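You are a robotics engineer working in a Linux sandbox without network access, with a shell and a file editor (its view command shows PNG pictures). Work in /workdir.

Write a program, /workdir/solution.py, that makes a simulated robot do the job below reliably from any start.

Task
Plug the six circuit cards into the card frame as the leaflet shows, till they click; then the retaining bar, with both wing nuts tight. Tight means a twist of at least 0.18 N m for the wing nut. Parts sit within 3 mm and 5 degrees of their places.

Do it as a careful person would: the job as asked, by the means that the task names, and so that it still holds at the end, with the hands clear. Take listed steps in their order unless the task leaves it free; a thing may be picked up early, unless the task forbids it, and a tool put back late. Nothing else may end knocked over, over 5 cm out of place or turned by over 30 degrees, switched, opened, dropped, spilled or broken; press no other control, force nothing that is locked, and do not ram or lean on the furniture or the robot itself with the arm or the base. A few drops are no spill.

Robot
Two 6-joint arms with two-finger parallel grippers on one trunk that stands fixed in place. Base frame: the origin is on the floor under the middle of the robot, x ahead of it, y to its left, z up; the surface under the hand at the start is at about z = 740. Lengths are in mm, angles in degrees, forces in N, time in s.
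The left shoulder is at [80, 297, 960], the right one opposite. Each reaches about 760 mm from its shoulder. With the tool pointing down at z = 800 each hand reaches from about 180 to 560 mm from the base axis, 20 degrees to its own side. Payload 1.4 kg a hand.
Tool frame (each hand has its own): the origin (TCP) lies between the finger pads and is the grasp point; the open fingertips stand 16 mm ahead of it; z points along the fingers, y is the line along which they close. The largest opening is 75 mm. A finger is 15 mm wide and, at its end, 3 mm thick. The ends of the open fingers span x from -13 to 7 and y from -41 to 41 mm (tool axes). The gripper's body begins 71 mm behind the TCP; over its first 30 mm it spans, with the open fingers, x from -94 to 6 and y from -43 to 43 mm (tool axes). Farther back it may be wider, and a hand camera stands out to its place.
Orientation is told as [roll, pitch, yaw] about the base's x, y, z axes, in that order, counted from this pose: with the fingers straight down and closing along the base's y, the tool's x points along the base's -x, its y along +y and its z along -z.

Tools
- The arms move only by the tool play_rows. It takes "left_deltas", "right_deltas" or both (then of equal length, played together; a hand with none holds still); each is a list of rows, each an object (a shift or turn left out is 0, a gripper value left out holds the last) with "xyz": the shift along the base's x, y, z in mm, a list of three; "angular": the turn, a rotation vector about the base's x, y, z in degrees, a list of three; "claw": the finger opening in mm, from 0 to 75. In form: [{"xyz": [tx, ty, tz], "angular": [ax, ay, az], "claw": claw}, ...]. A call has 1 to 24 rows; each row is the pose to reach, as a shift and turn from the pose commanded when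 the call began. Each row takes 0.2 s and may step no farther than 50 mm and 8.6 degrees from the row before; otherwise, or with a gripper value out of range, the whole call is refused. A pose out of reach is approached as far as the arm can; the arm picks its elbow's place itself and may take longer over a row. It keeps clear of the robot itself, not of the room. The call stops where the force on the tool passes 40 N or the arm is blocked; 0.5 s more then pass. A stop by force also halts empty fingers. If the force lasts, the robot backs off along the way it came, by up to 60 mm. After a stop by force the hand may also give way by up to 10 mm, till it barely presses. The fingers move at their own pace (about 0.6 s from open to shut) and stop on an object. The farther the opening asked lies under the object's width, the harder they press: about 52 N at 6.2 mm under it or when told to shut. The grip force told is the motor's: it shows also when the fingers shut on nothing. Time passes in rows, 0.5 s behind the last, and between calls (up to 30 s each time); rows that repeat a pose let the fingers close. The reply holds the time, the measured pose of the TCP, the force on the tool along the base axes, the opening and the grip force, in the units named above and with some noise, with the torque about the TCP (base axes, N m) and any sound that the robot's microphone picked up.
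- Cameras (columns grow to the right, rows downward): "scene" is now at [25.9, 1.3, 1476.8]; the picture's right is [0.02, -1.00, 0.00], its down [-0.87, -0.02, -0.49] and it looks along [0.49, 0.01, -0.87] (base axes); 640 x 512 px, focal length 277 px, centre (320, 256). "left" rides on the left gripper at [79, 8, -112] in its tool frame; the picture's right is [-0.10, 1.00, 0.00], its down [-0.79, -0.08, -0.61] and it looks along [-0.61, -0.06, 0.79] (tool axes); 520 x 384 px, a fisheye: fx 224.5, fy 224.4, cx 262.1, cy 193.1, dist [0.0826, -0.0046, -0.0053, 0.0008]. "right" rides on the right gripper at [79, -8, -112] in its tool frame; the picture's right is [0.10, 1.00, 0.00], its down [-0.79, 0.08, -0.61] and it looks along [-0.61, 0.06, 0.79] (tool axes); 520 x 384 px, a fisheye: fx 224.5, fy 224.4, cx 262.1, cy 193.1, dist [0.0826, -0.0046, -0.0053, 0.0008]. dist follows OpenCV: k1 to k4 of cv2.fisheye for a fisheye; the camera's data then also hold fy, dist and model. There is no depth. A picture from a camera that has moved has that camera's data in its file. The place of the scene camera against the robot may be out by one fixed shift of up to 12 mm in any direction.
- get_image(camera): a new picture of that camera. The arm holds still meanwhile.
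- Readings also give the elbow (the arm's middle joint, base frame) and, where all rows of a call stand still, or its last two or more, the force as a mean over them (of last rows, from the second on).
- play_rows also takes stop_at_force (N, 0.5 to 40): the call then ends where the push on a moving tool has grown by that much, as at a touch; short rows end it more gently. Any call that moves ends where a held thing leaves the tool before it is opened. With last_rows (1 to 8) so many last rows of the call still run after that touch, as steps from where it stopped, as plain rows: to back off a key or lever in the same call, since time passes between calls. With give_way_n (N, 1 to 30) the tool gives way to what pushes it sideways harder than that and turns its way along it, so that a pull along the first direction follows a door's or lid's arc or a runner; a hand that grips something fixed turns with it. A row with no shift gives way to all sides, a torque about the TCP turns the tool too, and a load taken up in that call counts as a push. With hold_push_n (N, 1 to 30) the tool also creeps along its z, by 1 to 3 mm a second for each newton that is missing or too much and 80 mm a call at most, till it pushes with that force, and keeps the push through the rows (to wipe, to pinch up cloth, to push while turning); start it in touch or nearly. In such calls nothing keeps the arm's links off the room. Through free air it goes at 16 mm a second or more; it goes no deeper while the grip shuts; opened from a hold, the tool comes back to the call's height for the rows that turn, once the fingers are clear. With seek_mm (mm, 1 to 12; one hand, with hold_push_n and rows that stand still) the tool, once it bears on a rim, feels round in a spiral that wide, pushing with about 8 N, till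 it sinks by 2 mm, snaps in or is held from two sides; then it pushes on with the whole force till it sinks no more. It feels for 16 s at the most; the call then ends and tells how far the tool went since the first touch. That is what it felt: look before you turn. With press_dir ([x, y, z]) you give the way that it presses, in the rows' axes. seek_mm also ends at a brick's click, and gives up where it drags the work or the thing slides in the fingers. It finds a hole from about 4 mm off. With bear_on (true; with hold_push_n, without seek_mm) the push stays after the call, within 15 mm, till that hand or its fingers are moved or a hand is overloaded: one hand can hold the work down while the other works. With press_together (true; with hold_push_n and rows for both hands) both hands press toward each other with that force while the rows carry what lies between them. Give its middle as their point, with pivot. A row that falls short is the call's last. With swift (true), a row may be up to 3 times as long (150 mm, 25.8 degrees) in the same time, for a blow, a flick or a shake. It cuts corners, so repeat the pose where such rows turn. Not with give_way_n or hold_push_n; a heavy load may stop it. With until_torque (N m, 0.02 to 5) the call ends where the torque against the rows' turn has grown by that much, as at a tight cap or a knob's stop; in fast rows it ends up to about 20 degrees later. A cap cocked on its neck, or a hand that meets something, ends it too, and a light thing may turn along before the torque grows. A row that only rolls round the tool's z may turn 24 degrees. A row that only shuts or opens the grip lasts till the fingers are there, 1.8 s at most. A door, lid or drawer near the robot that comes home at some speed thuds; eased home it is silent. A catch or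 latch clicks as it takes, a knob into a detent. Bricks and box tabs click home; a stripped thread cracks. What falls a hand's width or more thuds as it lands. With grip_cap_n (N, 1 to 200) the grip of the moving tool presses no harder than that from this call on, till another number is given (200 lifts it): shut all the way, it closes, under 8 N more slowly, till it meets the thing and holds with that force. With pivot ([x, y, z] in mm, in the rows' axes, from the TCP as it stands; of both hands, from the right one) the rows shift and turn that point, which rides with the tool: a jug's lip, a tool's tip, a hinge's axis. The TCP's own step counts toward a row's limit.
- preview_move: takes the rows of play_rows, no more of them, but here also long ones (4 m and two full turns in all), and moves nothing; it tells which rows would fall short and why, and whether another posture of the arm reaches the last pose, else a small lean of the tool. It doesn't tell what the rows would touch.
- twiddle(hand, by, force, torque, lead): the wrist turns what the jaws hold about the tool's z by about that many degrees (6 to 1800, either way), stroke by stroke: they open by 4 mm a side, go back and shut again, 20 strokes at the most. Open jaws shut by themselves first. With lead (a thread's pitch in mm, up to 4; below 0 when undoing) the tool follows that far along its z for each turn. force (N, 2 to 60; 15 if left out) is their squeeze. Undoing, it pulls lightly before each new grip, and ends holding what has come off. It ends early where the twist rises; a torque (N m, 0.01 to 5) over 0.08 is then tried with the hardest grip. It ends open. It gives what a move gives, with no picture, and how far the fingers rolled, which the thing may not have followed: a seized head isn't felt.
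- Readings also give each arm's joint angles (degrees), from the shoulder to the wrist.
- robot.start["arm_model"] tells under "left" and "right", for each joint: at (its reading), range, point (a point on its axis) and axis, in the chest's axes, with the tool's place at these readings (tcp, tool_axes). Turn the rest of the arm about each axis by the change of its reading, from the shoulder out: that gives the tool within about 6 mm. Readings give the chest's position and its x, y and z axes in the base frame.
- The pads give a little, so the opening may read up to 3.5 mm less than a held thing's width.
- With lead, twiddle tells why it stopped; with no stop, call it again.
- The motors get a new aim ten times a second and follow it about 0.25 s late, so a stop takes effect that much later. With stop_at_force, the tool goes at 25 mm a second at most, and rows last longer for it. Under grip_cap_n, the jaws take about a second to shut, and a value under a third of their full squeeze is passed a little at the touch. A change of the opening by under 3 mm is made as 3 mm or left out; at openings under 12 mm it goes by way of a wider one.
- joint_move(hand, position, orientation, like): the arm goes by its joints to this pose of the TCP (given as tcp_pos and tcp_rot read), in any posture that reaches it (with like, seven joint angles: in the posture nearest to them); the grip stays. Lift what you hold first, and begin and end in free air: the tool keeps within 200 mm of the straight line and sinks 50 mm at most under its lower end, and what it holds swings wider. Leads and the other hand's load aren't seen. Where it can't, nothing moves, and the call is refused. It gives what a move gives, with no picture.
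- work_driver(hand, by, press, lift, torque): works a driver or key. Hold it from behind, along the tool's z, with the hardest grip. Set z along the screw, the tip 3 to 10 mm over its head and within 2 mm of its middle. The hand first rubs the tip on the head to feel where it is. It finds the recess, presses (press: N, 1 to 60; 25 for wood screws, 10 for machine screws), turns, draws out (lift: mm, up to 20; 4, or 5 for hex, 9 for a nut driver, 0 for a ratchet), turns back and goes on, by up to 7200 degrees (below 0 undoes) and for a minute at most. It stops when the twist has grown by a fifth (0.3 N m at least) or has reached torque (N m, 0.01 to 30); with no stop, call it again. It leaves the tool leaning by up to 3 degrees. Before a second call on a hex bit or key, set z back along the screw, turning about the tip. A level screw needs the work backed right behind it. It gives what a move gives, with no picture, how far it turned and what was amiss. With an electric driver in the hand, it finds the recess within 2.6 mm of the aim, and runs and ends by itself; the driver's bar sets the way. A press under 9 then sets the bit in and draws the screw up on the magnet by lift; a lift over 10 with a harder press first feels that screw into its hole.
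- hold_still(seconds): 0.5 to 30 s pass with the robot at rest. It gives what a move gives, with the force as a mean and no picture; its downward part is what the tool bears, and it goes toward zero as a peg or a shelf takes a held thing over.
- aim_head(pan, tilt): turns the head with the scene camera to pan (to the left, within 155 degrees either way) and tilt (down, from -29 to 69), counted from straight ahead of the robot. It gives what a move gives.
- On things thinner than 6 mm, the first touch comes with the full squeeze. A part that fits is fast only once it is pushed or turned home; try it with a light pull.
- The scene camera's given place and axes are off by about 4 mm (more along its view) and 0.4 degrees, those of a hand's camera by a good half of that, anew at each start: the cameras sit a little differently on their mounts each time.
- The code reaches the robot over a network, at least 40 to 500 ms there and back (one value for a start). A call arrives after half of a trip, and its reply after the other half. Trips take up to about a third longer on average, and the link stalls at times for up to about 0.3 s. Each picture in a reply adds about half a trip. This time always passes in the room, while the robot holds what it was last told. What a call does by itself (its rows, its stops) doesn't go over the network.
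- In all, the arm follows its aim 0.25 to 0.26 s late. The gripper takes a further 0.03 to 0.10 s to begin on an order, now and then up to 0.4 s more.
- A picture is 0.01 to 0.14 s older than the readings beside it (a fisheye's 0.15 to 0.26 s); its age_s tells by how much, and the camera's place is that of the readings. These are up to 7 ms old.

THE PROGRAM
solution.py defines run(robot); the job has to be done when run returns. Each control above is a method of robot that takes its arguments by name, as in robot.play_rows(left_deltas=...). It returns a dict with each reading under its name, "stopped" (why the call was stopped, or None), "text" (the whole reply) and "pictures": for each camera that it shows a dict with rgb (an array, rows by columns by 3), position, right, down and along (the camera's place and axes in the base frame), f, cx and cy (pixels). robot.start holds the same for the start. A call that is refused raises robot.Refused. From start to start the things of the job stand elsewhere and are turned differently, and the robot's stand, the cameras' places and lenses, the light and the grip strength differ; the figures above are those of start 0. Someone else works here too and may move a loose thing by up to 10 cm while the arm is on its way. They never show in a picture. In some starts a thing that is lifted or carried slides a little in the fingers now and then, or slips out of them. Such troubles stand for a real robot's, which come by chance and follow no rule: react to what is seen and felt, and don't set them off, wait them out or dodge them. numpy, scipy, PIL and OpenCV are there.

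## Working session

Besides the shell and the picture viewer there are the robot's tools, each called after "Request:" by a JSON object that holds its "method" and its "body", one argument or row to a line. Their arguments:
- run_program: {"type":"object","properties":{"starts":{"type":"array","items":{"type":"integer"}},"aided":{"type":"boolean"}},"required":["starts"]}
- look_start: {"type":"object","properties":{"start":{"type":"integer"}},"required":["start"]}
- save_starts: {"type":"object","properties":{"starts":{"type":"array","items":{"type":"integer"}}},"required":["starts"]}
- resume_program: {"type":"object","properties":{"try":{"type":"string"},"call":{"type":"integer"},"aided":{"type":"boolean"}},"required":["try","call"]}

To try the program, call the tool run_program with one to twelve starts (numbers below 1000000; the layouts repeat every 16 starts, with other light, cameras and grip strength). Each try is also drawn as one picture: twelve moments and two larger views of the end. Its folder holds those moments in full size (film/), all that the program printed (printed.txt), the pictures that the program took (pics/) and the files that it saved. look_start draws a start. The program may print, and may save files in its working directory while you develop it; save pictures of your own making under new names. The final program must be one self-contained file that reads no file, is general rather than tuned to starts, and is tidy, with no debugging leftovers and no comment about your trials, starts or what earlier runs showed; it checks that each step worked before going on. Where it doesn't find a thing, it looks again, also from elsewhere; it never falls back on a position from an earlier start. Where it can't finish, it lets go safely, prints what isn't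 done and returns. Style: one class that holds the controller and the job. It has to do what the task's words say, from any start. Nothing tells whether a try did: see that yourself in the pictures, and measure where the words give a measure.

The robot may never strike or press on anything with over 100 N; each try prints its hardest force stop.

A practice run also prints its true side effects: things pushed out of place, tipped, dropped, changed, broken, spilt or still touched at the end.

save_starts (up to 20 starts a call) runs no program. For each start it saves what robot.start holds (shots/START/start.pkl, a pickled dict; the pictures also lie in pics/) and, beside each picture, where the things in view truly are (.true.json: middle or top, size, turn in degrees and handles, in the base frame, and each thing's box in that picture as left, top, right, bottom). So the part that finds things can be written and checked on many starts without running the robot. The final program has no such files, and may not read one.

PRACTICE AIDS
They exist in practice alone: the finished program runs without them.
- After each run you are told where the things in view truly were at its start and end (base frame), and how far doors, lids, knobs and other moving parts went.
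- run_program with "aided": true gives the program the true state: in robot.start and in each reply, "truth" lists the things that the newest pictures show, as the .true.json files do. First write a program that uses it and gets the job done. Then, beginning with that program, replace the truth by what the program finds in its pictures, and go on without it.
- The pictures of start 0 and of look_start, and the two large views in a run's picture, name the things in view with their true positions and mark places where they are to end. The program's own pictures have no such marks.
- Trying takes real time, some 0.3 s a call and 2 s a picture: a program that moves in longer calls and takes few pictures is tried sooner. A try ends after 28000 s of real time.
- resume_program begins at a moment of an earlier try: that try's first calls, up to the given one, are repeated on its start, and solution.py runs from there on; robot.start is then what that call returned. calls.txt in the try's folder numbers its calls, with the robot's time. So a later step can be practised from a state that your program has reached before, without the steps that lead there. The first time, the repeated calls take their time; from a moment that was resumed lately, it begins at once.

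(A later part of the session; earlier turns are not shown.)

```bash
cd /workdir && cat src/20_vision.py; cat dev/xall.py dev/x41.py dev/x43.py dev/s.sh dev/t.sh dev/mk.sh dev/ed.py; ls runs | tail -30
```

```text
# ------------------------------------------------------------------ solid models

def loft(bottom, top, colour, smooth=False):
    """The convex solid between two polygons; a smooth one shows only its outline."""
    bottom, top = np.asarray(bottom, float), np.asarray(top, float)
    middle = np.vstack([bottom, top]).mean(0)
    n = len(bottom)

    def plane(corners):
        normal = np.linalg.svd(corners - corners.mean(0))[2][2]
        normal = normal * np.sign(normal @ (corners.mean(0) - middle))
        return np.r_[normal, normal @ corners.mean(0)]

    planes = [plane(np.array([bottom[i], bottom[(i + 1) % n], top[(i + 1) % n], top[i]]))
              for i in range(n)] + [plane(bottom), plane(top)]
    edges = []
    for i in range(n):
        j = (i + 1) % n
        edges += [(bottom[i], bottom[j], i, n, False), (top[i], top[j], i, n + 1, False),
                  (bottom[j], top[j], i, j, smooth)]
    return Bag(corners=np.vstack([bottom, top]), planes=np.array(planes), edges=edges,
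               colour=colour)


def prism(outline, z0, z1, colour, smooth=False):
    return loft([(*p, z0) for p in outline], [(*p, z1) for p in outline], colour, smooth)


def box(xs, ys, zs, colour):
    return prism([(xs[i], ys[j]) for i, j in ((0, 0), (1, 0), (1, 1), (0, 1))], *zs, colour)


def ring(x, y, z, radius, sides=14, turn=0.0):
    angles = np.radians(turn + 360.0 * np.arange(sides) / sides)
    return [(x + radius * np.cos(a), y + radius * np.sin(a), z) for a in angles]


def rod(x, y, zs, radius, colour, top_radius=None):
    return loft(ring(x, y, zs[0], radius), ring(x, y, zs[1], top_radius or radius), colour, True)


def blind(solid):
    """The same solid as a mere backdrop or occluder: its own edges are not fitted."""
    return Bag(**{**vars(solid), 'edges': []})


def placed(solids, where):
    """The solids, carried to a pose."""
    result = []
    for solid in solids:
        normals = solid.planes[:, :3] @ where[:3, :3].T
        result.append(Bag(
            corners=carry(where, solid.corners), colour=solid.colour,
            planes=np.c_[normals, solid.planes[:, 3] + normals @ where[:3, 3]],
            edges=[(carry(where, a), carry(where, b), *rest) for a, b, *rest in solid.edges]))
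    return result


def model_of(solids, spacing=3.0, shy=0):
    """Solids with points strung along their edges; points within `shy` pixels of an occluder go unused."""
    points, tangents, sides, outline = [], [], [], []
    for solid in solids:
        for a, b, one, other, outline_only in solid.edges:
            count = max(1, int(round(norm(b - a) / spacing)))
            points += [a + (b - a) * (k + 0.5) / count for k in range(count)]
            tangents += [unit(b - a)] * count
            sides += [solid.planes[[one, other], :3]] * count
            outline += [outline_only] * count
    centres = np.array([(s.corners.min(0) + s.corners.max(0)) / 2 for s in solids])
    return Bag(solids=solids, points=np.array(points), tangents=np.array(tangents),
               sides=np.array(sides), outline=np.array(outline), centres=centres, shy=shy,
               own=np.array([bool(solid.edges) for solid in solids]),
               radii=np.array([norm(s.corners - c, axis=1).max()
                               for s, c in zip(solids, centres)]))


def cast(model, eye, rays):
    """Distance, solid and face normal of the first thing that each unit ray meets."""
    distance = np.full(len(rays), np.inf)
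    which = np.full(len(rays), -1)
    normal = np.zeros((len(rays), 3))
    offsets = model.centres - eye
    near = (offsets ** 2).sum(1) - np.maximum(rays @ offsets.T, 0) ** 2 < model.radii ** 2
    for index in np.flatnonzero(near.any(0)):
        planes = model.solids[index].planes
        rows = np.flatnonzero(near[:, index])
        slope = rays[rows] @ planes[:, :3].T
        slope[np.abs(slope) < 1e-9] = 1e-9
        reach = (planes[:, 3] - planes[:, :3] @ eye) / slope
        entries = np.where(slope < 0, reach, -np.inf)
        enter = entries.max(1)
        hit = ((enter < np.where(slope > 0, reach, np.inf).min(1)) & (enter > 0)
               & (enter < distance[rows]))
        distance[rows[hit]], which[rows[hit]] = enter[hit], index
        normal[rows[hit]] = planes[entries[hit].argmax(1), :3]
    return distance, which, normal


def paint(model, eye, rays):
    """The colour expected along each ray, how far it may be trusted, and the solid seen."""
    _, which, normal = cast(model, eye, rays)
    table = np.array([COLOURS[s.colour] for s in model.solids] + [COLOURS['unknown']], float)
    shade = np.where(which < 0, 1.0, 0.62 + 0.38 * np.clip(normal[:, 2], 0, 1))
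    return table[which, :3] * shade[:, None], table[which, 3] * shade, which


# ------------------------------------------------------------------ pictures

def view_of(picture):
    """A picture with its lens and its camera's pose as read."""
    axes = np.c_[picture['right'], picture['down'], picture['along']]
    image = np.asarray(picture['rgb'], np.float32)
    image = image * np.float32(230 / max(np.percentile(image.max(2), 90), 120))
    view = Bag(raw=image, image=image, focal=np.array([picture['f'], picture.get('fy', picture['f'])]),
               centre=np.array([picture['cx'], picture['cy']]) - 0.5, dist=picture.get('dist'),
               pose=pose(picture['position'], Rotation.from_matrix(axes).as_matrix()),
               free=np.zeros(image.shape[:2], np.float32))
    view.free[3:-3, 3:-3] = 1
    if view.dist is not None:
        rows, columns = np.indices(image.shape[:2])
        view.free[np.hypot(columns - view.centre[0], rows - view.centre[1]) > 252] = 0
    return view


def bend(view, angle):
    return angle * np.polyval([*view.dist[::-1], 1.0], angle ** 2)


def project(view, points):
    """Pixels of points given in the camera's frame."""
    if view.dist is None:
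        return points[..., :2] / np.maximum(points[..., 2:], 1e-3) * view.focal + view.centre
    aside = np.maximum(norm(points[..., :2], axis=-1, keepdims=True), 1e-9)
    radius = bend(view, np.minimum(np.arctan2(aside, points[..., 2:]), 1.5))
    return points[..., :2] / aside * radius * view.focal + view.centre


def rays_of(view, pixels):
    """Unit rays through pixels, in the camera's frame."""
    plane = (np.asarray(pixels, float) - view.centre) / view.focal
    if view.dist is None:
        return unit(np.concatenate([plane, np.ones_like(plane[..., :1])], -1))
    angles = np.linspace(0, 1.5, 300)
    angle = np.interp(norm(plane, axis=-1, keepdims=True), bend(view, angles), angles)
    return np.concatenate([unit(plane) * np.sin(angle), np.cos(angle)], -1)


def sample(image, pixels, mode=cv2.INTER_LINEAR):
    """Image values at an (n, m, 2) array of pixels."""
    return cv2.remap(image, np.ascontiguousarray(pixels, np.float32), None, mode)


def visible_edges(view, model, seen):
    """Edge points that show when the model has the pose `seen` in the camera's frame."""
    eye = inv(seen)[:3, 3]
    facing = np.einsum('nkd,nd->nk', model.sides, eye - model.points) > 0
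    index = np.flatnonzero(np.where(model.outline, facing[:, 0] != facing[:, 1], facing.any(1)))
    pixels = project(view, carry(seen, model.points[index]))
    index = index[sample(view.free, pixels[None])[0] > 0.99] if len(index) else index
    offsets = model.points[index] - eye
    index = index[cast(model, eye, unit(offsets))[0] > norm(offsets, axis=1) - 0.35]
    points = model.points[index]
    pixels = project(view, carry(seen, points))
    along = project(view, carry(seen, points + 0.1 * model.tangents[index])) - pixels
    scale = view.focal[0] / norm(points - eye, axis=1)
    keep = norm(along, axis=1) > 0.025 * scale
    normals = unit(np.c_[-along[:, 1], along[:, 0]])
    for aside in (-model.shy, model.shy) if model.shy else ():
        distance, which, _ = cast(model, eye, rays_of(view, pixels + aside * normals) @ seen[:3, :3])
        keep &= model.own[which] | (distance > norm(points - eye, axis=1) - 6)
    return index[keep], pixels[keep], normals[keep]


def edge_evidence(view, model, seen, span):
    """For each visible edge point, how much the picture looks like that edge along its normal."""
    index, pixels, normals = visible_edges(view, model, seen)
    if len(index) < 4:
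        return None
    back = inv(seen)
    (lo, lo_doubt, _), (hi, hi_doubt, _) = (
        paint(model, back[:3, 3], rays_of(view, pixels + s * normals) @ back[:3, :3].T)
        for s in (-0.9, 0.9))
    contrast = hi - lo
    strength = norm(contrast, axis=1)
    doubt = np.maximum(lo_doubt, hi_doubt)
    signed = strength > doubt
    offsets = np.arange(-span - 1, span + 1.01, 0.5)
    grid = pixels[:, None] + offsets[:, None] * normals[:, None]
    along = np.c_[normals[:, 1], -normals[:, 0]][:, None]
    profile = sum(sample(view.image, grid + s * along, cv2.INTER_CUBIC) for s in (-0.8, 0, 0.8)) / 3
    slope = profile[:, 2:] - profile[:, :-2]
    response = np.where(signed[:, None], np.einsum('nkc,nc->nk', slope, unit(contrast)),
                        norm(slope, axis=2))
    response = np.maximum(response, 0) * (sample(view.free, grid)[:, 1:-1] > 0.99)
    left, mid, right = response[:, :-2], response[:, 1:-1], response[:, 2:]
    peak = (mid > left) & (mid >= right)
    place = offsets[2:-2] + 0.25 * (left - right) / np.minimum(left - 2 * mid + right, -1e-6)
    score = np.where(peak, mid ** 2 / (mid ** 2 + 22.0 ** 2), 0)
    best = np.argsort(-score, axis=1)[:, :5]
    light = profile[:, 2 * span - 1:2 * span + 6].max((1, 2))
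    weight = np.where(signed, np.clip(strength / 70, 0.3, 1), 0.5) * np.clip(light / 110, 0.2, 1) ** 2
    keep = (strength > 8) | (doubt > 60)
    return Bag(index=index[keep], points=model.points[index[keep]], pixels=pixels[keep],
               normals=normals[keep], weight=weight[keep],
               place=np.take_along_axis(np.clip(place, -span, span), best, 1)[keep],
               score=np.take_along_axis(score, best, 1)[keep])


def edge_terms(view, evidence, seen, blur):
    """Jacobian, residuals and weights of the edge points for a small move in the model's frame."""
    def offset(shift):
        pixels = project(view, carry(seen, evidence.points + shift))
        return ((pixels - evidence.pixels) * evidence.normals).sum(1)

    now = offset(0.0)
    gradient = np.stack([(offset(0.05 * axis) - now) / 0.05 for axis in np.eye(3)], 1)
    jacobian = np.c_[gradient, np.radians(np.cross(evidence.points, gradient))]
    miss = evidence.place - now[:, None]
    belief = evidence.score * np.exp(-0.5 * (miss / blur) ** 2)
    total = belief.sum(1) + 1e-9
    support = total / (total + 0.15)
    return jacobian, (belief * miss).sum(1) / total, evidence.weight * support


def fit_edges(views, model, start, spread, spans=(10, 5, 3), prior=None):
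    """Refine a model's pose in one or more views.

    `views` pairs each view with the pose that leads from the frame of `start` to its
    camera. `spread` tells how far (mm, degrees, in the model's frame) the pose may lie
    from `prior`. The result's quality is the share of edge points found where they belong.
    """
    prior = start if prior is None else prior
    spread = np.asarray(spread, float)
    stiffness = np.diag(spread ** -2.0) if spread.ndim == 1 else np.linalg.inv(spread)
    found = Bag(pose=start, quality=0.0, count=0, spread=np.linalg.inv(stiffness))
    for span in spans:
        evidence = [(view, to_camera, edge_evidence(view, model, to_camera @ found.pose, span))
                    for view, to_camera in views]
        evidence = [e for e in evidence if e[2] is not None and len(e[2].index) > 3]
        if not evidence:
            return Bag(**{**vars(found), 'quality': 0.0})
        for blur in np.geomspace(0.55 * span, max(0.2 * span, 0.7), 6):
            terms = [edge_terms(view, e, to_camera @ found.pose, blur)
                     for view, to_camera, e in evidence]
            jacobian, miss, weight = (np.concatenate(part) for part in zip(*terms))
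            weighted = jacobian.T * weight / max(blur, 1.0) ** 2
            normal = weighted @ jacobian + stiffness
            pull = weighted @ miss - stiffness @ step_of(inv(prior) @ found.pose)
            found.pose = found.pose @ nudge(np.linalg.solve(normal, pull))
        found.quality = weight.sum() / sum(e.weight.sum() for _, _, e in evidence)
        found.count, found.spread = len(weight), np.linalg.inv(normal)
    return found


def plan_view(view, camera, middle, half, pitch):
    """The picture laid out on a level plane round `middle`: colours, validity and plane points."""
    ticks = np.arange(-round(half / pitch), round(half / pitch) + 1) * pitch
    points = np.stack(np.broadcast_arrays(ticks[:, None], ticks[None, :], 0.0), -1) + middle
    pixels = project(view, carry(inv(camera), points))
    coarse = pitch * view.focal[0] / norm(camera[:3, 3] - middle)
    image = cv2.GaussianBlur(view.image, (0, 0), max(0.45 * coarse, 0.3))
    return sample(image, pixels), (sample(view.free, pixels) > 0.99).astype(np.float32), points


def opponent(colours):
    """Brightness and two stressed colour differences, which shading alters little."""
    r, g, b = np.moveaxis(np.log(colours + 12.0), -1, 0)
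    return np.stack([(r + g + b) / 3, 2.5 * (r - g), 1.5 * (g - b)], -1).astype(np.float32)


def match(view, camera, model, guess, height, size, reach, turns, pitch):
    """Correlate the model's looks with the picture over level shifts and turns about the vertical.

    `size` is the template's radius on the plane `height` above the guess. Returns
    (score, pose) for each turn, best first.
    """
    middle = guess[:3, 3] + (0, 0, height)
    image, valid, points = plan_view(view, camera, middle, size + reach, pitch)
    image = opponent(image) * valid[..., None]
    rim = round((size + reach) / pitch) - round(size / pitch)
    inner = points[rim:len(points) - rim, rim:len(points) - rim]
    results = []

    def slide(big, small):
        return cv2.matchTemplate(big, np.ascontiguousarray(small, np.float32), cv2.TM_CCORR)

    for turn in turns:
        trial = pose(guess[:3, 3], rot_z(turn) @ guess[:3, :3])
        eye = carry(inv(trial), camera[:3, 3])
        colour, doubt, which = paint(model, eye, unit(carry(inv(trial), inner.reshape(-1, 3)) - eye))
        mask = ((which >= 0) * np.minimum(1, (45 / doubt) ** 2)).reshape(inner.shape[:2])
        looks = opponent(cv2.GaussianBlur(colour.reshape(inner.shape), (0, 0), 0.6))
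        count = np.maximum(slide(valid, mask), 1e-3)
        cross, image_power = slide(image, looks * mask[..., None]), slide((image ** 2).sum(2), mask)
        looks_power = slide(valid, (looks ** 2).sum(2) * mask)
        for c in range(3):
            image_sum = slide(np.ascontiguousarray(image[..., c]), mask)
            looks_sum = slide(valid, looks[..., c] * mask)
            cross -= image_sum * looks_sum / count
            image_power -= image_sum ** 2 / count
            looks_power -= looks_sum ** 2 / count
        share = count / max(mask.sum(), 1e-3)
        score = cross / np.sqrt(np.maximum(image_power * looks_power, 1e-3 * count ** 2))
        score *= np.clip(share / 0.7, 0, 1) ** 0.5
        i, j = np.unravel_index(score.argmax(), score.shape)
        results.append((float(score[i, j]), pose(((i - rim) * pitch, (j - rim) * pitch, 0)) @ trial))
    return sorted(results, key=lambda result: -result[0])


def colours_at(view, model, seen, points):
    """The colours of those points of a model that show in the picture."""
    points = np.asarray(points, float)
    eye = inv(seen)[:3, 3]
    pixels = project(view, carry(seen, points))[None]
    shows = ((cast(model, eye, unit(points - eye))[0] > norm(points - eye, axis=1) - 0.6)
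             & (sample(view.free, pixels)[0] > 0.99))
    return sample(view.image, pixels)[0][shows]

def main(j):
    j.work(); print('ALL DONE')
import glob
LOAD=glob.glob('/workdir/runs/034_start89/before first wing nut.pkl')+glob.glob('/workdir/runs/034_start92/before second wing nut.pkl')
CAP=1000
def main(j):
    j.limit=150
    for n,p in j.parts.items():
        if n in NUTS: vars(p).update(good_quality=0.59,settle=1.5,squeeze=25)
    for n in (NUTS if NUTS[0] not in j.parts else NUTS[1:]): j.save('before '+n); j.persist(j.fasten,n)
    j.park(); print('ALL DONE')
CAP=700
def views(j,name,place,height):
    hand=min(SIDE,key=lambda h: range_of(h,place)); j.grip(hand,60)
    for turn in (-45,45,0):
        v=j.vantage(hand,place,bearing_of(hand,place)+turn,height)
        if v is None: continue
        j.travel(hand,v); j.look(hand)
        t=[t for t in j.reply['truth'] if name in t['name']]
        j.trace('DROPVIEW',name,place,t[0] if t else None)
def main(j):
    rng=np.random.default_rng(int(j.robot.start['left_tcp_pos'][0]*10))
    j.survey(); j.inspect('right','frame'); j.face_frame(); j.sort_cards()
    for k,colour in enumerate(rng.permutation(LEAFLET)[:4]):
      try:
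        colour=str(colour)
        hand,grip,_=j.card_move(colour); j.take(hand,colour,grip,26)
        w=j.where(colour)
        if k<3: j.glide(hand,shifted(j.arms[hand].goal,w[:3,0]*rng.uniform(-8,8)))
        else:
            goal=shifted(j.arms[hand].goal,(j.where('frame')-w)[:3,3]*(1,1,0)*rng.uniform(0.3,1)+(0,0,75))
            j.travel(hand,goal)
        place=j.where(colour)[:3,3]*(1,1,0)+(0,0,TABLE+30)
        j.grip(hand,75); del j.parts[colour]; j.glide(hand,raised(j.arms[hand].goal,25))
        views(j,colour,place,910)
      except (RuntimeError,LookupError) as e: j.trace('ERR',repr(e))
    hand,grip,_=j.bar_grip(); j.locate(j.inspect(hand,'clamp board',spot=j.parts['bar'].pose[:3,3]),'bar'); j.take(hand,'bar',grip,28)
    w=j.where('bar'); mode=rng.integers(3)
    if mode==0: j.glide(hand,shifted(j.arms[hand].goal,rng.normal(0,10,3)*(1,1,0)))
    else: j.travel(hand,turned(shifted(j.arms[hand].goal,(j.where('frame')-w)[:3,3]*(1,1,0)*rng.uniform(0.15,0.9)+(0,0,90)),(0,0,rng.uniform(-20,20)),w[:3,3]))
    place=j.where('bar')[:3,3]*(1,1,0)+(0,0,TABLE+20)
    j.grip(hand,75); del j.parts['bar']; j.glide(hand,raised(j.arms[hand].goal,25))
    views(j,'bar',place,930)
#!/bin/bash
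# usage: s.sh RUN : setbacks per start
for d in /workdir/runs/$1*; do echo "== $(basename $d) $(grep -h 'END wall' $d/trace.txt) tight: $(grep -h TIGHT $d/trace.txt | awk '{printf "%d/%s ",$4,$5}')"; grep -hE "LOST|SETBACK|PUT BACK|STOPPED|regain|thud|crack|cut$|refus" $d/trace.txt | cut -c1-${W:-120} | uniq -f2 | head -${N:-8}; done
#!/bin/bash
# usage: t.sh RUN [extra exclude regex]
grep -vE "PIC|route -?0.0|sight c|${2:-zzzz}" /workdir/runs/$1*/trace.txt -h | cut -c1-${W:-170}
#!/bin/bash
cd /workdir; cat src/[0-8]*.py dev/dbg.py dev/$1.py > solution.py; python3 -c "import ast;ast.parse(open('solution.py').read())"
def sub(f,a,b):
    f='/workdir/src/'+[x for x in __import__('os').listdir('/workdir/src') if x.startswith(f)][0]
    s=open(f).read(); assert s.count(a)==1,(f,a,s.count(a)); open(f,'w').write(s.replace(a,b))
034_start81
034_start83
034_start89
034_start92
035_start89
036_start83
036_start88
036_start90
036_start93
037_start100
037_start101
037_start102
037_start103
037_start105
037_start107
037_start109
037_start110
037_start111
037_start96
037_start98
037_start99
038_start101
039_start0
039_start1
039_start16
039_start2
039_start25
039_start28
039_start4
039_start6
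```

```bash
cd /workdir && cat dev/w7.py dev/q1.py dev/v3.py | head -120; W=150 dev/t.sh 037_start101 "sight|miss|twist" | tail -30; ls runs/037_start101 runs/038_start101
```

```text
exec(open('/workdir/dev/v3.py').read())
def load(p):
    j=CardFrameJob.__new__(CardFrameJob); j.__dict__.update(pickle.load(open(p,'rb'))); j.trace=lambda *a: print(*a); return j
self=j=load('/workdir/runs/037_start101/before second wing nut.pkl'); name=NUTS[1]
where=j.where(name); print(carry(where,NUT_MIDDLE), carry(where,NUT_WINGS))
print({h:j.state[STATE[h]][:6] for h in SIDE})
for hand in SIDE:
  points, blocks = gripper_skin(hand, NUT_OPENING), self.obstacles(but=[name])
  for side, lean in product((1, -1), range(-55,56,10)):
    across = side * where[:3, 0]
    yaw, slant = np.degrees([np.arctan2(-across[0], across[1]), np.arcsin(across[2])])
    for share in (1,0):
        turn = rot_z(yaw) @ rot_x(share * slant) @ rot_y(-lean) @ DOWN
        tool = pose(carry(where, NUT_WINGS), turn) @ pose((-0.7, 0, 4 - FINGERTIP))
        q=arm_joints(hand,tool); jr=min((q-JOINT_LOW).min(),(JOINT_HIGH-q).min())
        rd=arm_pose(hand,q-j.bias(hand,q))
        x,y,z=carry(tool,HAND_CORNERS).T
        xr,_,zr=carry(rd,HAND_CORNERS).T
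        P=carry(tool,points)
        if jr>-5: print(hand,side,lean,share,'yaw %.0f slant %.0f'%(yaw,slant),'joint room %.0f'%jr,'minx %.0f read %.0f'%(x[z<880].min(),xr[zr<880].min()),x.argmin(), 'skin',P[P[:,2]<860][:,0].min().round(), 'read tcp',rd[:3,3].round())
exec(open('/workdir/dev/rp.py').read())
import functools
@functools.lru_cache(None)
def _run(run):
    d,P=pics_of(run); return P,{s['n']:s for s in pickle.load(open(d+'/snaps.pkl','rb'))}
def rep(run,n):
    P,S=_run(run); s=copy.deepcopy(S[n])
    j=CardFrameJob.__new__(CardFrameJob); j.random=np.random.default_rng(0)
    j.state,j.doubt,j.walls=s['state'],s['doubt'],s['walls']; j.arms={h:Bag(**a) for h,a in s['arms'].items()}
    j.bodies=BODIES
    j.parts={k:Bag(**p,solids=bar_solids() if k=='bar' else nut_solids() if 'nut' in k else card_solids(k if p['plain'] else 'unknown')) for k,p in s['parts'].items()}
    v=view_of(picture(P[n])); v.hand=s['hand']; v.sighted=set(); j.screen(v)
    return j,v
BODIES={'frame':frame_solids(),'card board':card_board_solids(),'clamp board':clamp_board_solids()}
def looks(run): return sorted(_run(run)[1])
def lines(run): return [l.split() for l in open(sorted(glob.glob(f'/workdir/runs/{run}*'))[0]+'/trace.txt')]
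RUNS=['033_start75','033_start78','033_start69','033_start71','030_start48','030_start50']
exec(open('/workdir/dev/q1.py').read())
def showl(items,sc=1.5,cols=2,crop=(0,0,520,384)):
    ims=[]
    for run,n,name in items:
        j,v=rep(run,n)
        m=j.model(name) if name in LANDMARKS else model_of(j.parts[name].solids,2.0)
        ims.append(overlay(v,[(m,inv(j.camera(v))@j.where(name))],sc,crop))
    sheet(ims,cols)
423 884s nut q0.61 n158 [-117.89 0.13 116.34] 116.90 -147.97
423 884s TIGHT 2224.12 0.42
424 887s SAVE before second wing nut 424 wall 1004 cpu 39
424 887s plan namespace(cost=np.float64(2.0531452361175466), hand='right', lean=5, first=np.int64(130), sweep=180)
424 887s SETBACK RuntimeError('the second wing nut lies out of reach')
424 887s plan namespace(cost=np.float64(2.1947583713558814), hand='right', lean=5, first=np.int64(120), sweep=180)
424 887s SETBACK RuntimeError('the second wing nut lies out of reach')
424 887s plan namespace(cost=np.float64(2.8882019266963046), hand='right', lean=10, first=np.int64(130), sweep=180)
424 887s SETBACK RuntimeError('the second wing nut lies out of reach')
424 887s plan namespace(cost=np.float64(2.285499563150478), hand='right', lean=5, first=np.int64(140), sweep=180)
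424 887s SETBACK RuntimeError('the second wing nut lies out of reach')
424 887s plan namespace(cost=np.float64(3.678060223391659), hand='right', lean=10, first=np.int64(130), sweep=180)
424 887s SETBACK RuntimeError('the second wing nut lies out of reach')
424 887s plan namespace(cost=np.float64(2.488880934184917), hand='right', lean=5, first=np.int64(130), sweep=180)
424 887s SETBACK RuntimeError('the second wing nut lies out of reach')
Traceback (most recent call last):
  File "solution.py", line 2131, in run
    main(job)
    ~~~~^^^^^
  File "solution.py", line 2137, in main
    j.work(); print('ALL DONE')
    ~~~~~~^^
  File "solution.py", line 2076, in work
    self.persist(*steps[0])
    ~~~~~~~~~~~~^^^^^^^^^^^
  File "solution.py", line 2064, in persist
    raise RuntimeError(f'the {name} will not go in its place')
RuntimeError: the second wing nut will not go in its place

424 887s END wall 1006 cpu 41
runs/037_start101:
before bar.pkl
before black.pkl
before blue.pkl
before first wing nut.pkl
before green.pkl
before red.pkl
before second wing nut.pkl
before white.pkl
before yellow.pkl
calls.txt
film
film.png
pics
printed.txt
snaps.pkl
solution.py
trace.txt

runs/038_start101:
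calls.txt
film
film.png
printed.txt
snaps.pkl
solution.py
trace.txt
```

```bash
cd /workdir && cat dev/rp.py; python3 dev/w7.py | head -50; cat runs/038_start101/trace.txt | cut -c1-200 | head -40
```

```text
"""Replay helper: rebuild job state and view for each look of a run."""
exec(open('/workdir/dev/lib.py').read())
import os, copy
_src=''.join(open(f).read() for f in sorted(glob.glob('/workdir/src/[5-8]*.py')))
exec(_src)
def pics_of(run):
    d=sorted(glob.glob(f'/workdir/runs/{run}*'))[0]
    ns=[int(l.split()[0]) for l in open(d+'/trace.txt') if ' PIC ' in l]
    fs=[f for f in sorted(glob.glob(d+'/pics/*.png'),key=lambda f:int(os.path.basename(f).split('_')[0])) if not os.path.basename(f).startswith('000')]
    return d,dict(zip(ns,fs[-len(ns):]))
def picture(f):
    j=json.load(open(f[:-4]+'.json')); j['rgb']=cv2.imread(f)[...,::-1]; return j
def replay(run,n):
    d,P=pics_of(run)
    s=[s for s in pickle.load(open(d+'/snaps.pkl','rb')) if s['n']==n][-1]
    j=CardFrameJob.__new__(CardFrameJob); j.random=np.random.default_rng(0)
    j.state,j.doubt,j.walls=s['state'],s['doubt'],s['walls']; j.arms={h:Bag(**a) for h,a in s['arms'].items()}
    j.bodies={'frame':frame_solids(),'card board':card_board_solids(),'clamp board':clamp_board_solids()}
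    j.parts={k:Bag(**p,solids=bar_solids() if k=='bar' else nut_solids() if 'nut' in k else card_solids(k if p['plain'] else 'unknown')) for k,p in s['parts'].items()}
    v=view_of(picture(P[n])); v.hand=h=s['hand']; v.sighted=set()
    j.screen(v)
    return j,v
def zoom(v,crop,sc,g=0.8):
    im=(255*(np.clip(v.raw,0,255)/255.)**g).astype(np.uint8)[...,::-1]
    im=cv2.resize(im[crop[1]:crop[3],crop[0]:crop[2]],None,fx=sc,fy=sc,interpolation=cv2.INTER_CUBIC)
    return im[::-1,::-1].copy()
[ 173.73 -161.73  749.04] [ 174.92 -164.37  749.83]
{'left': array([ 1.59, -0.23, -0.49,  0.85,  0.26, -7.12]), 'right': array([-0.6 ,  0.85, -1.36,  3.95,  0.62, -0.7 ])}
left 1 5 0 yaw -59 slant 25 joint room 31 minx 122 read 138 2 skin 116.0 read tcp [ 182. -169.  765.]
left 1 15 1 yaw -59 slant 25 joint room 32 minx 72 read 70 2 skin 59.0 read tcp [ 177. -169.  761.]
left 1 15 0 yaw -59 slant 25 joint room 51 minx 111 read 108 2 skin 95.0 read tcp [ 181. -168.  765.]
left 1 25 1 yaw -59 slant 25 joint room 48 minx 71 read 69 2 skin 54.0 read tcp [ 177. -169.  761.]
left 1 25 0 yaw -59 slant 25 joint room 69 minx 102 read 98 2 skin 86.0 read tcp [ 180. -167.  765.]
left 1 35 1 yaw -59 slant 25 joint room 45 minx 74 read 70 2 skin 54.0 read tcp [ 176. -167.  760.]
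left 1 35 0 yaw -59 slant 25 joint room 64 minx 95 read 91 2 skin 81.0 read tcp [ 179. -165.  764.]
left 1 45 1 yaw -59 slant 25 joint room 42 minx 79 read 75 2 skin 50.0 read tcp [ 175. -165.  759.]
left 1 45 0 yaw -59 slant 25 joint room 53 minx 91 read 87 2 skin 78.0 read tcp [ 178. -164.  763.]
left 1 55 1 yaw -59 slant 25 joint room 41 minx 87 read 83 2 skin 24.0 read tcp [ 175. -163.  759.]
left 1 55 0 yaw -59 slant 25 joint room 44 minx 89 read 85 2 skin 74.0 read tcp [ 178. -162.  762.]
right 1 -55 1 yaw -59 slant 25 joint room 27 minx 147 read 149 1 skin 140.0 read tcp [ 180. -172.  754.]
right 1 -55 0 yaw -59 slant 25 joint room 33 minx 148 read 150 0 skin 149.0 read tcp [ 182. -170.  753.]
right 1 -45 1 yaw -59 slant 25 joint room 16 minx 141 read 144 2 skin 143.0 read tcp [ 181. -171.  757.]
right 1 -45 0 yaw -59 slant 25 joint room 26 minx 147 read 152 0 skin 149.0 read tcp [ 184. -169.  756.]
right 1 -35 1 yaw -59 slant 25 joint room 6 minx 134 read 138 2 skin 135.0 read tcp [ 180. -170.  760.]
right 1 -35 0 yaw -59 slant 25 joint room 19 minx 147 read 151 0 skin 149.0 read tcp [ 184. -167.  758.]
right 1 -25 1 yaw -59 slant 25 joint room -3 minx 127 read 131 2 skin 124.0 read tcp [ 179. -168.  763.]
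right 1 -25 0 yaw -59 slant 25 joint room 15 minx 143 read 147 1 skin 147.0 read tcp [ 184. -164.  759.]
right 1 -15 0 yaw -59 slant 25 joint room 12 minx 138 read 142 1 skin 141.0 read tcp [ 184. -161.  761.]
right 1 -5 0 yaw -59 slant 25 joint room 11 minx 132 read 136 1 skin 135.0 read tcp [ 183. -157.  762.]
right 1 5 0 yaw -59 slant 25 joint room 12 minx 122 read 130 2 skin 102.0 read tcp [ 181. -154.  762.]
right 1 15 0 yaw -59 slant 25 joint room 6 minx 111 read 113 2 skin 81.0 read tcp [ 178. -151.  761.]
right 1 25 0 yaw -59 slant 25 joint room -5 minx 102 read 103 2 skin 73.0 read tcp [ 176. -150.  759.]
right -1 -55 1 yaw 121 slant -25 joint room 34 minx 90 read 85 7 skin -6.0 read tcp [ 165. -155.  747.]
right -1 -55 0 yaw 121 slant -25 joint room 29 minx 73 read 71 9 skin 23.0 read tcp [ 167. -153.  748.]
right -1 -45 1 yaw 121 slant -25 joint room 42 minx 81 read 78 9 skin -10.0 read tcp [ 165. -155.  750.]
right -1 -45 0 yaw 121 slant -25 joint room 39 minx 71 read 69 9 skin 41.0 read tcp [ 167. -152.  750.]
right -1 -35 1 yaw 121 slant -25 joint room 31 minx 73 read 70 9 skin 11.0 read tcp [ 165. -154.  752.]
right -1 -35 0 yaw 121 slant -25 joint room 40 minx 71 read 68 9 skin 61.0 read tcp [ 169. -151.  753.]
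right -1 -25 1 yaw 121 slant -25 joint room 21 minx 67 read 65 9 skin 33.0 read tcp [ 166. -154.  755.]
right -1 -25 0 yaw 121 slant -25 joint room 33 minx 72 read 70 9 skin 65.0 read tcp [ 170. -151.  755.]
right -1 -15 1 yaw 121 slant -25 joint room 11 minx 64 read 61 9 skin 46.0 read tcp [ 166. -155.  757.]
right -1 -15 0 yaw 121 slant -25 joint room 26 minx 75 read 74 9 skin 72.0 read tcp [ 172. -151.  757.]
right -1 -5 1 yaw 121 slant -25 joint room 2 minx 62 read 60 9 skin 47.0 read tcp [ 168. -155.  760.]
right -1 -5 0 yaw 121 slant -25 joint room 20 minx 80 read 79 9 skin 81.0 read tcp [ 174. -152.  759.]
right -1 5 0 yaw 121 slant -25 joint room 15 minx 86 read 87 9 skin 89.0 read tcp [ 177. -153.  760.]
right -1 15 0 yaw 121 slant -25 joint room 12 minx 94 read 96 9 skin 98.0 read tcp [ 180. -155.  762.]
right -1 25 0 yaw 121 slant -25 joint room 10 minx 103 read 105 9 skin 113.0 read tcp [ 183. -159.  761.]
right -1 35 0 yaw 121 slant -25 joint room 11 minx 112 read 114 9 skin 128.0 read tcp [ 184. -162.  760.]
right -1 45 1 yaw 121 slant -25 joint room -5 minx 86 read 88 9 skin 89.0 read tcp [ 181. -169.  762.]
right -1 45 0 yaw 121 slant -25 joint room 8 minx 122 read 123 9 skin 136.0 read tcp [ 185. -165.  758.]
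424 887s route 0.00 1 24
426 894s route 0.00 0 19
430 910s END wall 938 cpu 1
```

```bash
cd /workdir && cat dev/d1.py dev/d4.py dev/lib.py; W=150 dev/t.sh 036_start93 "sight|miss|twist" | tail -22
```

```text
exec(open('/workdir/dev/q1.py').read())
import ast,re
def drops():
    out={}
    for d in sorted(glob.glob('/workdir/runs/039*')):
        for l in open(d+'/trace.txt'):
            if 'DROPVIEW' in l:
                w=l.split(); place=np.array(re.search(r'\[(.*?)\]',l).group(1).split(),float)
                t=ast.literal_eval(l[l.index(']')+1:].strip())
                e=out.setdefault((os.path.basename(d),w[3]),Bag(ns=[],place=place,truth=None)); e.ns.append(int(w[0])); e.truth=t or e.truth
    return out
if __name__=='__main__' and len(sys.argv)>1 and sys.argv[1]=='show':
    ims=[]
    for (run,name),e in drops().items():
        t=e.truth; print(run,name,e.ns,e.place.round(),t and (t['centre'],t.get('yaw'),t.get('tilt')))
        if t and (name=='bar' and t['centre'][2]!=765 or name!='bar' and t['centre'][2]<788):
            j,v=rep(run,e.ns[0]); p=project(v,carry(inv(j.camera(v)),t['centre'])).astype(int); r=80
            x,y=np.clip(p[0],r,520-r),np.clip(p[1],r,384-r)
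            im=zoom(v,(x-r,y-r,x+r,y+r),1.6); cv2.putText(im,run[9:]+name,(3,14),0,0.5,(255,255,255),1); ims.append(im)
    sheet(ims,6)
exec(open('/workdir/dev/d1.py').read())
def getviews(run,e,name):
    views=[]
    for n in e.ns[:2]:
        j,v=rep(run,n); cam=j.camera(v); bare=Bag(**{**vars(v.beyond),'free':v.beyond.free.copy()})
        for m in LANDMARKS: hide(bare,j.load_of(m)+([s for s in j.bodies[m] if s.edges] if m=='frame' and name in('black',) else []),inv(cam)@j.where(m),0)
        views.append((bare,cam))
    return j,views
if sys.argv[1:2]==['h']:
  ims=[]
  for (run,name),e in drops().items():
    t=e.truth
    if name not in sys.argv[2:] or not t: continue
    j,views=getviews(run,e,name); t0=time.time(); spot=np.r_[e.place[:2],TABLE]
    s,f=fallen_bar(views,spot) if name=='bar' else fallen_card(views,name,spot)
    mid=(0,0,3.5) if name=='bar' else (0,0,39)
    print(run,name,t['tilt'],'s %.2f q %.2f n %d tilt %.0f'%(s,f.quality,f.count,tilt_of(f.pose)),(carry(f.pose,mid)-t['centre']).round(),'%.1f'%(time.time()-t0),flush=True)
    v,c=views[0]; p=project(v,carry(inv(c)@f.pose,mid)).astype(int); r=190 if name=='bar' else 75; x,y=np.clip(p[0],r,520-r),np.clip(p[1],r,384-r)
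    im=overlay(v,[(model_of(bar_solids() if name=='bar' else card_solids(name),2.0),inv(c)@f.pose)],1.0 if name=='bar' else 1.7,(x-r,y-r,x+r,y+r)); cv2.putText(im,run[9:]+name,(3,14),0,0.5,(255,255,255),1); ims.append(im)
  sheet(ims,4)
import numpy as np, cv2, pickle, glob, json, time, sys
from types import SimpleNamespace as Bag
from numpy.linalg import norm
from scipy.spatial.transform import Rotation
np.set_printoptions(precision=2, suppress=True, linewidth=200)
for _f in sorted(glob.glob('/workdir/src/[0-4]*.py')): exec(open(_f).read())
def overlay(view, items, sc=3, crop=None, g=0.8):
    im=(255*(np.clip(view.raw,0,255)/255.)**g).astype(np.uint8)[...,::-1].copy()
    im[view.free<0.5]//=2
    H,W=im.shape[:2]
    im=cv2.resize(im,None,fx=sc,fy=sc,interpolation=cv2.INTER_CUBIC); allp=[]
    for k,(model,seen) in enumerate(items):
        idx,px,n=visible_edges(view,model,seen); allp.append(px)
        for p in (px+0.5)*sc-0.5:
            cv2.circle(im,tuple(np.round(p*8).astype(int)),6,[(255,255,0),(255,0,255),(0,255,255)][k%3],-1,cv2.LINE_AA,3)
    if crop is None:
        a=np.vstack(allp); lo=np.maximum(a.min(0)-8,0).astype(int); hi=np.minimum(a.max(0)+8,[W,H]).astype(int); crop=(*lo,*hi)
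    im=im[int(crop[1]*sc):int(crop[3]*sc),int(crop[0]*sc):int(crop[2]*sc)]
    return im[::-1,::-1].copy() if view.dist is not None else im
def sheet(ims,cols,out='/workdir/tmp/m.png',maxw=1600):
    rows=[]
    for r in range(0,len(ims),cols):
        h=max(i.shape[0] for i in ims[r:r+cols]); rows.append(np.hstack([np.pad(i,((0,h-i.shape[0]+2),(0,2),(0,0))) for i in ims[r:r+cols]]))
    w=max(r.shape[1] for r in rows); im=np.vstack([np.pad(r,((0,0),(0,w-r.shape[1]),(0,0))) for r in rows])
    s=min(1,maxw/w,maxw/im.shape[0]); cv2.imwrite(out,cv2.resize(im,None,fx=s,fy=s,interpolation=cv2.INTER_AREA))
def load(run):
    out=[]
    for tag,cam,r in pickle.load(open(glob.glob(f'/workdir/runs/{run}*/log.pkl')[0],'rb')):
        v=view_of(r['pictures'][cam]); v.tag=tag; v.hand=cam; v.r=r
        if cam!='scene' and cam+'_tcp_pos' in r:
            v.tool=pose(r[cam+'_tcp_pos'],Rotation.from_euler('xyz',r[cam+'_tcp_rot'],degrees=True).as_matrix()@np.diag([-1.,1,-1])); v.opening=r[cam+'_gripper_width']
        out.append(v)
    return out
def bundle(build, P, free, shots, spans=(5,3,3,2,2), spacing=2.0, spread=(15,15,15,4,4,4), verbose=True):
    """shots: Bag(views=[(view,to_cam)], pose, arg). Schur-eliminated shape fit."""
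    P=dict(P)
    for span in spans:
        cache={}
        def mods(arg):
            if arg not in cache:
                M=model_of(build(P,*arg),spacing); D=[]
                for k in free:
                    for eps in (1e-3,-1e-3,1e-5):
                        M2=model_of(build({**P,k:P[k]+eps},*arg),spacing)
                        if M2.points.shape==M.points.shape: break
                    D.append((M2.points-M.points)/eps if M2.points.shape==M.points.shape else 0*M.points)
                cache[arg]=(M,np.stack(D,-1))
            return cache[arg]
        H=np.eye(len(free))*0.3; g=np.zeros(len(free)); qs=[]; rs=[]
        for s in shots:
            args=getattr(s,'args',None) or [getattr(s,'arg',())]*len(s.views)
            sp=np.array(getattr(s,'spread',spread),float)
            for it in range(3):
                Js=[];Ks=[];ms=[];ws=[];tw=0
                for (v,tc),arg in zip(s.views,args):
                    M,D=mods(arg); e=edge_evidence(v,M,tc@s.pose,span)
                    if e is None: continue
                    J,m,w=edge_terms(v,e,tc@s.pose,max(0.4*span,0.7)); Js.append(J);ms.append(m);ws.append(w);Ks.append(np.einsum('nd,ndk->nk',J[:,:3],D[e.index])); tw+=e.weight.sum()
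                J,K,m,w=map(np.concatenate,(Js,Ks,ms,ws))
                A=(J.T*w)@J+np.diag(sp**-2.); b=(J.T*w)@m
                if hasattr(s,'prior'): b=b-np.diag(sp**-2.)@step_of(inv(s.prior)@s.pose)
                s.A,s.B,s.b=A,(J.T*w)@K,b
                if it<2: s.pose=s.pose@nudge(np.linalg.solve(A,b))
            H+=(K.T*w)@K-s.B.T@np.linalg.solve(A,s.B); g+=(K.T*w)@m-s.B.T@np.linalg.solve(A,b)
            s.quality=w.sum()/tw; qs.append(s.quality); rs.append(np.sqrt((w*m*m).sum()/w.sum()))
        d=np.linalg.solve(H,g)
        for s in shots: s.pose=s.pose@nudge(np.linalg.solve(s.A,s.b-s.B@d))
        for k,x in zip(free,d): P[k]=P[k]+x
        if verbose: print(span,'q %.3f rms %.3f'%(np.mean(qs),np.mean(rs)),'step %.2f'%np.abs(d).max())
    print({k:round(float(x),2) for k,x in P.items()})
    return P
def start_views(i):
    s=pickle.load(open(f'/workdir/shots/{i}/start.pkl','rb')); out={}
    for cam,p in s['pictures'].items():
        v=view_of(p); v.hand=cam; v.r=s; out[cam]=v
        if cam!='scene': v.tool=pose(s[cam+'_tcp_pos'],Rotation.from_euler('xyz',s[cam+'_tcp_rot'],degrees=True).as_matrix()@np.diag([-1.,1,-1])); v.opening=s[cam+'_gripper_width']
    return out
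def truth(i):
    T={}
    for c in ['scene','left','right']:
        for t in json.load(open(f'/workdir/shots/{i}/pics/000_{c}.true.json'))['things']: T[(t['name'],tuple(t['centre']))]=t
    return list(T.values())
def calib(v):
    M=model_of([blind(box((-400,300),(-400,400),(150,151),'mat'))]+finger_solids(v.hand,v.opening),1.5)
    w=Bag(**vars(v)); w.free=v.free.copy(); w.free[245:]=0
    f=fit_edges([(w,inv(v.pose)@v.tool)],M,np.eye(4),[2.3,2.3,2.3,.25,.25,.25])
    return inv(f.pose)@inv(v.tool)@v.pose
def prep(V,start):
    mounts={h:calib(start_views(start)[h]) for h in('left','right')}
    for v in V:
        if v.hand!='scene':
            v.mount=mounts[v.hand]; v.pose=v.tool@v.mount; hide_gripper(v,v.hand,v.opening,v.mount)
    return V
164 353s STOPPED stopped in row 7 (left hand): the held thing left the tool; the commanded pose is now the measured one
164 353s TEXT stopped in row 7 (left hand): the held thing left the tool; the commanded pose is now the measured one
164 353s cut
164 353s LOST LookupError('the bar has slipped')
Traceback (most recent call last):
  File "solution.py", line 2131, in run
    main(job)
    ~~~~^^^^^
  File "solution.py", line 2137, in main
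    j.work(); print('ALL DONE')
    ~~~~~~^^
  File "solution.py", line 2076, in work
    self.persist(*steps[0])
    ~~~~~~~~~~~~^^^^^^^^^^^
  File "solution.py", line 2052, in persist
    remedy(name)
    ~~~~~~^^^^^^
  File "solution.py", line 2031, in recover
    raise SystemError('no recovery yet')
SystemError: no recovery yet

164 353s END wall 345 cpu 18
```

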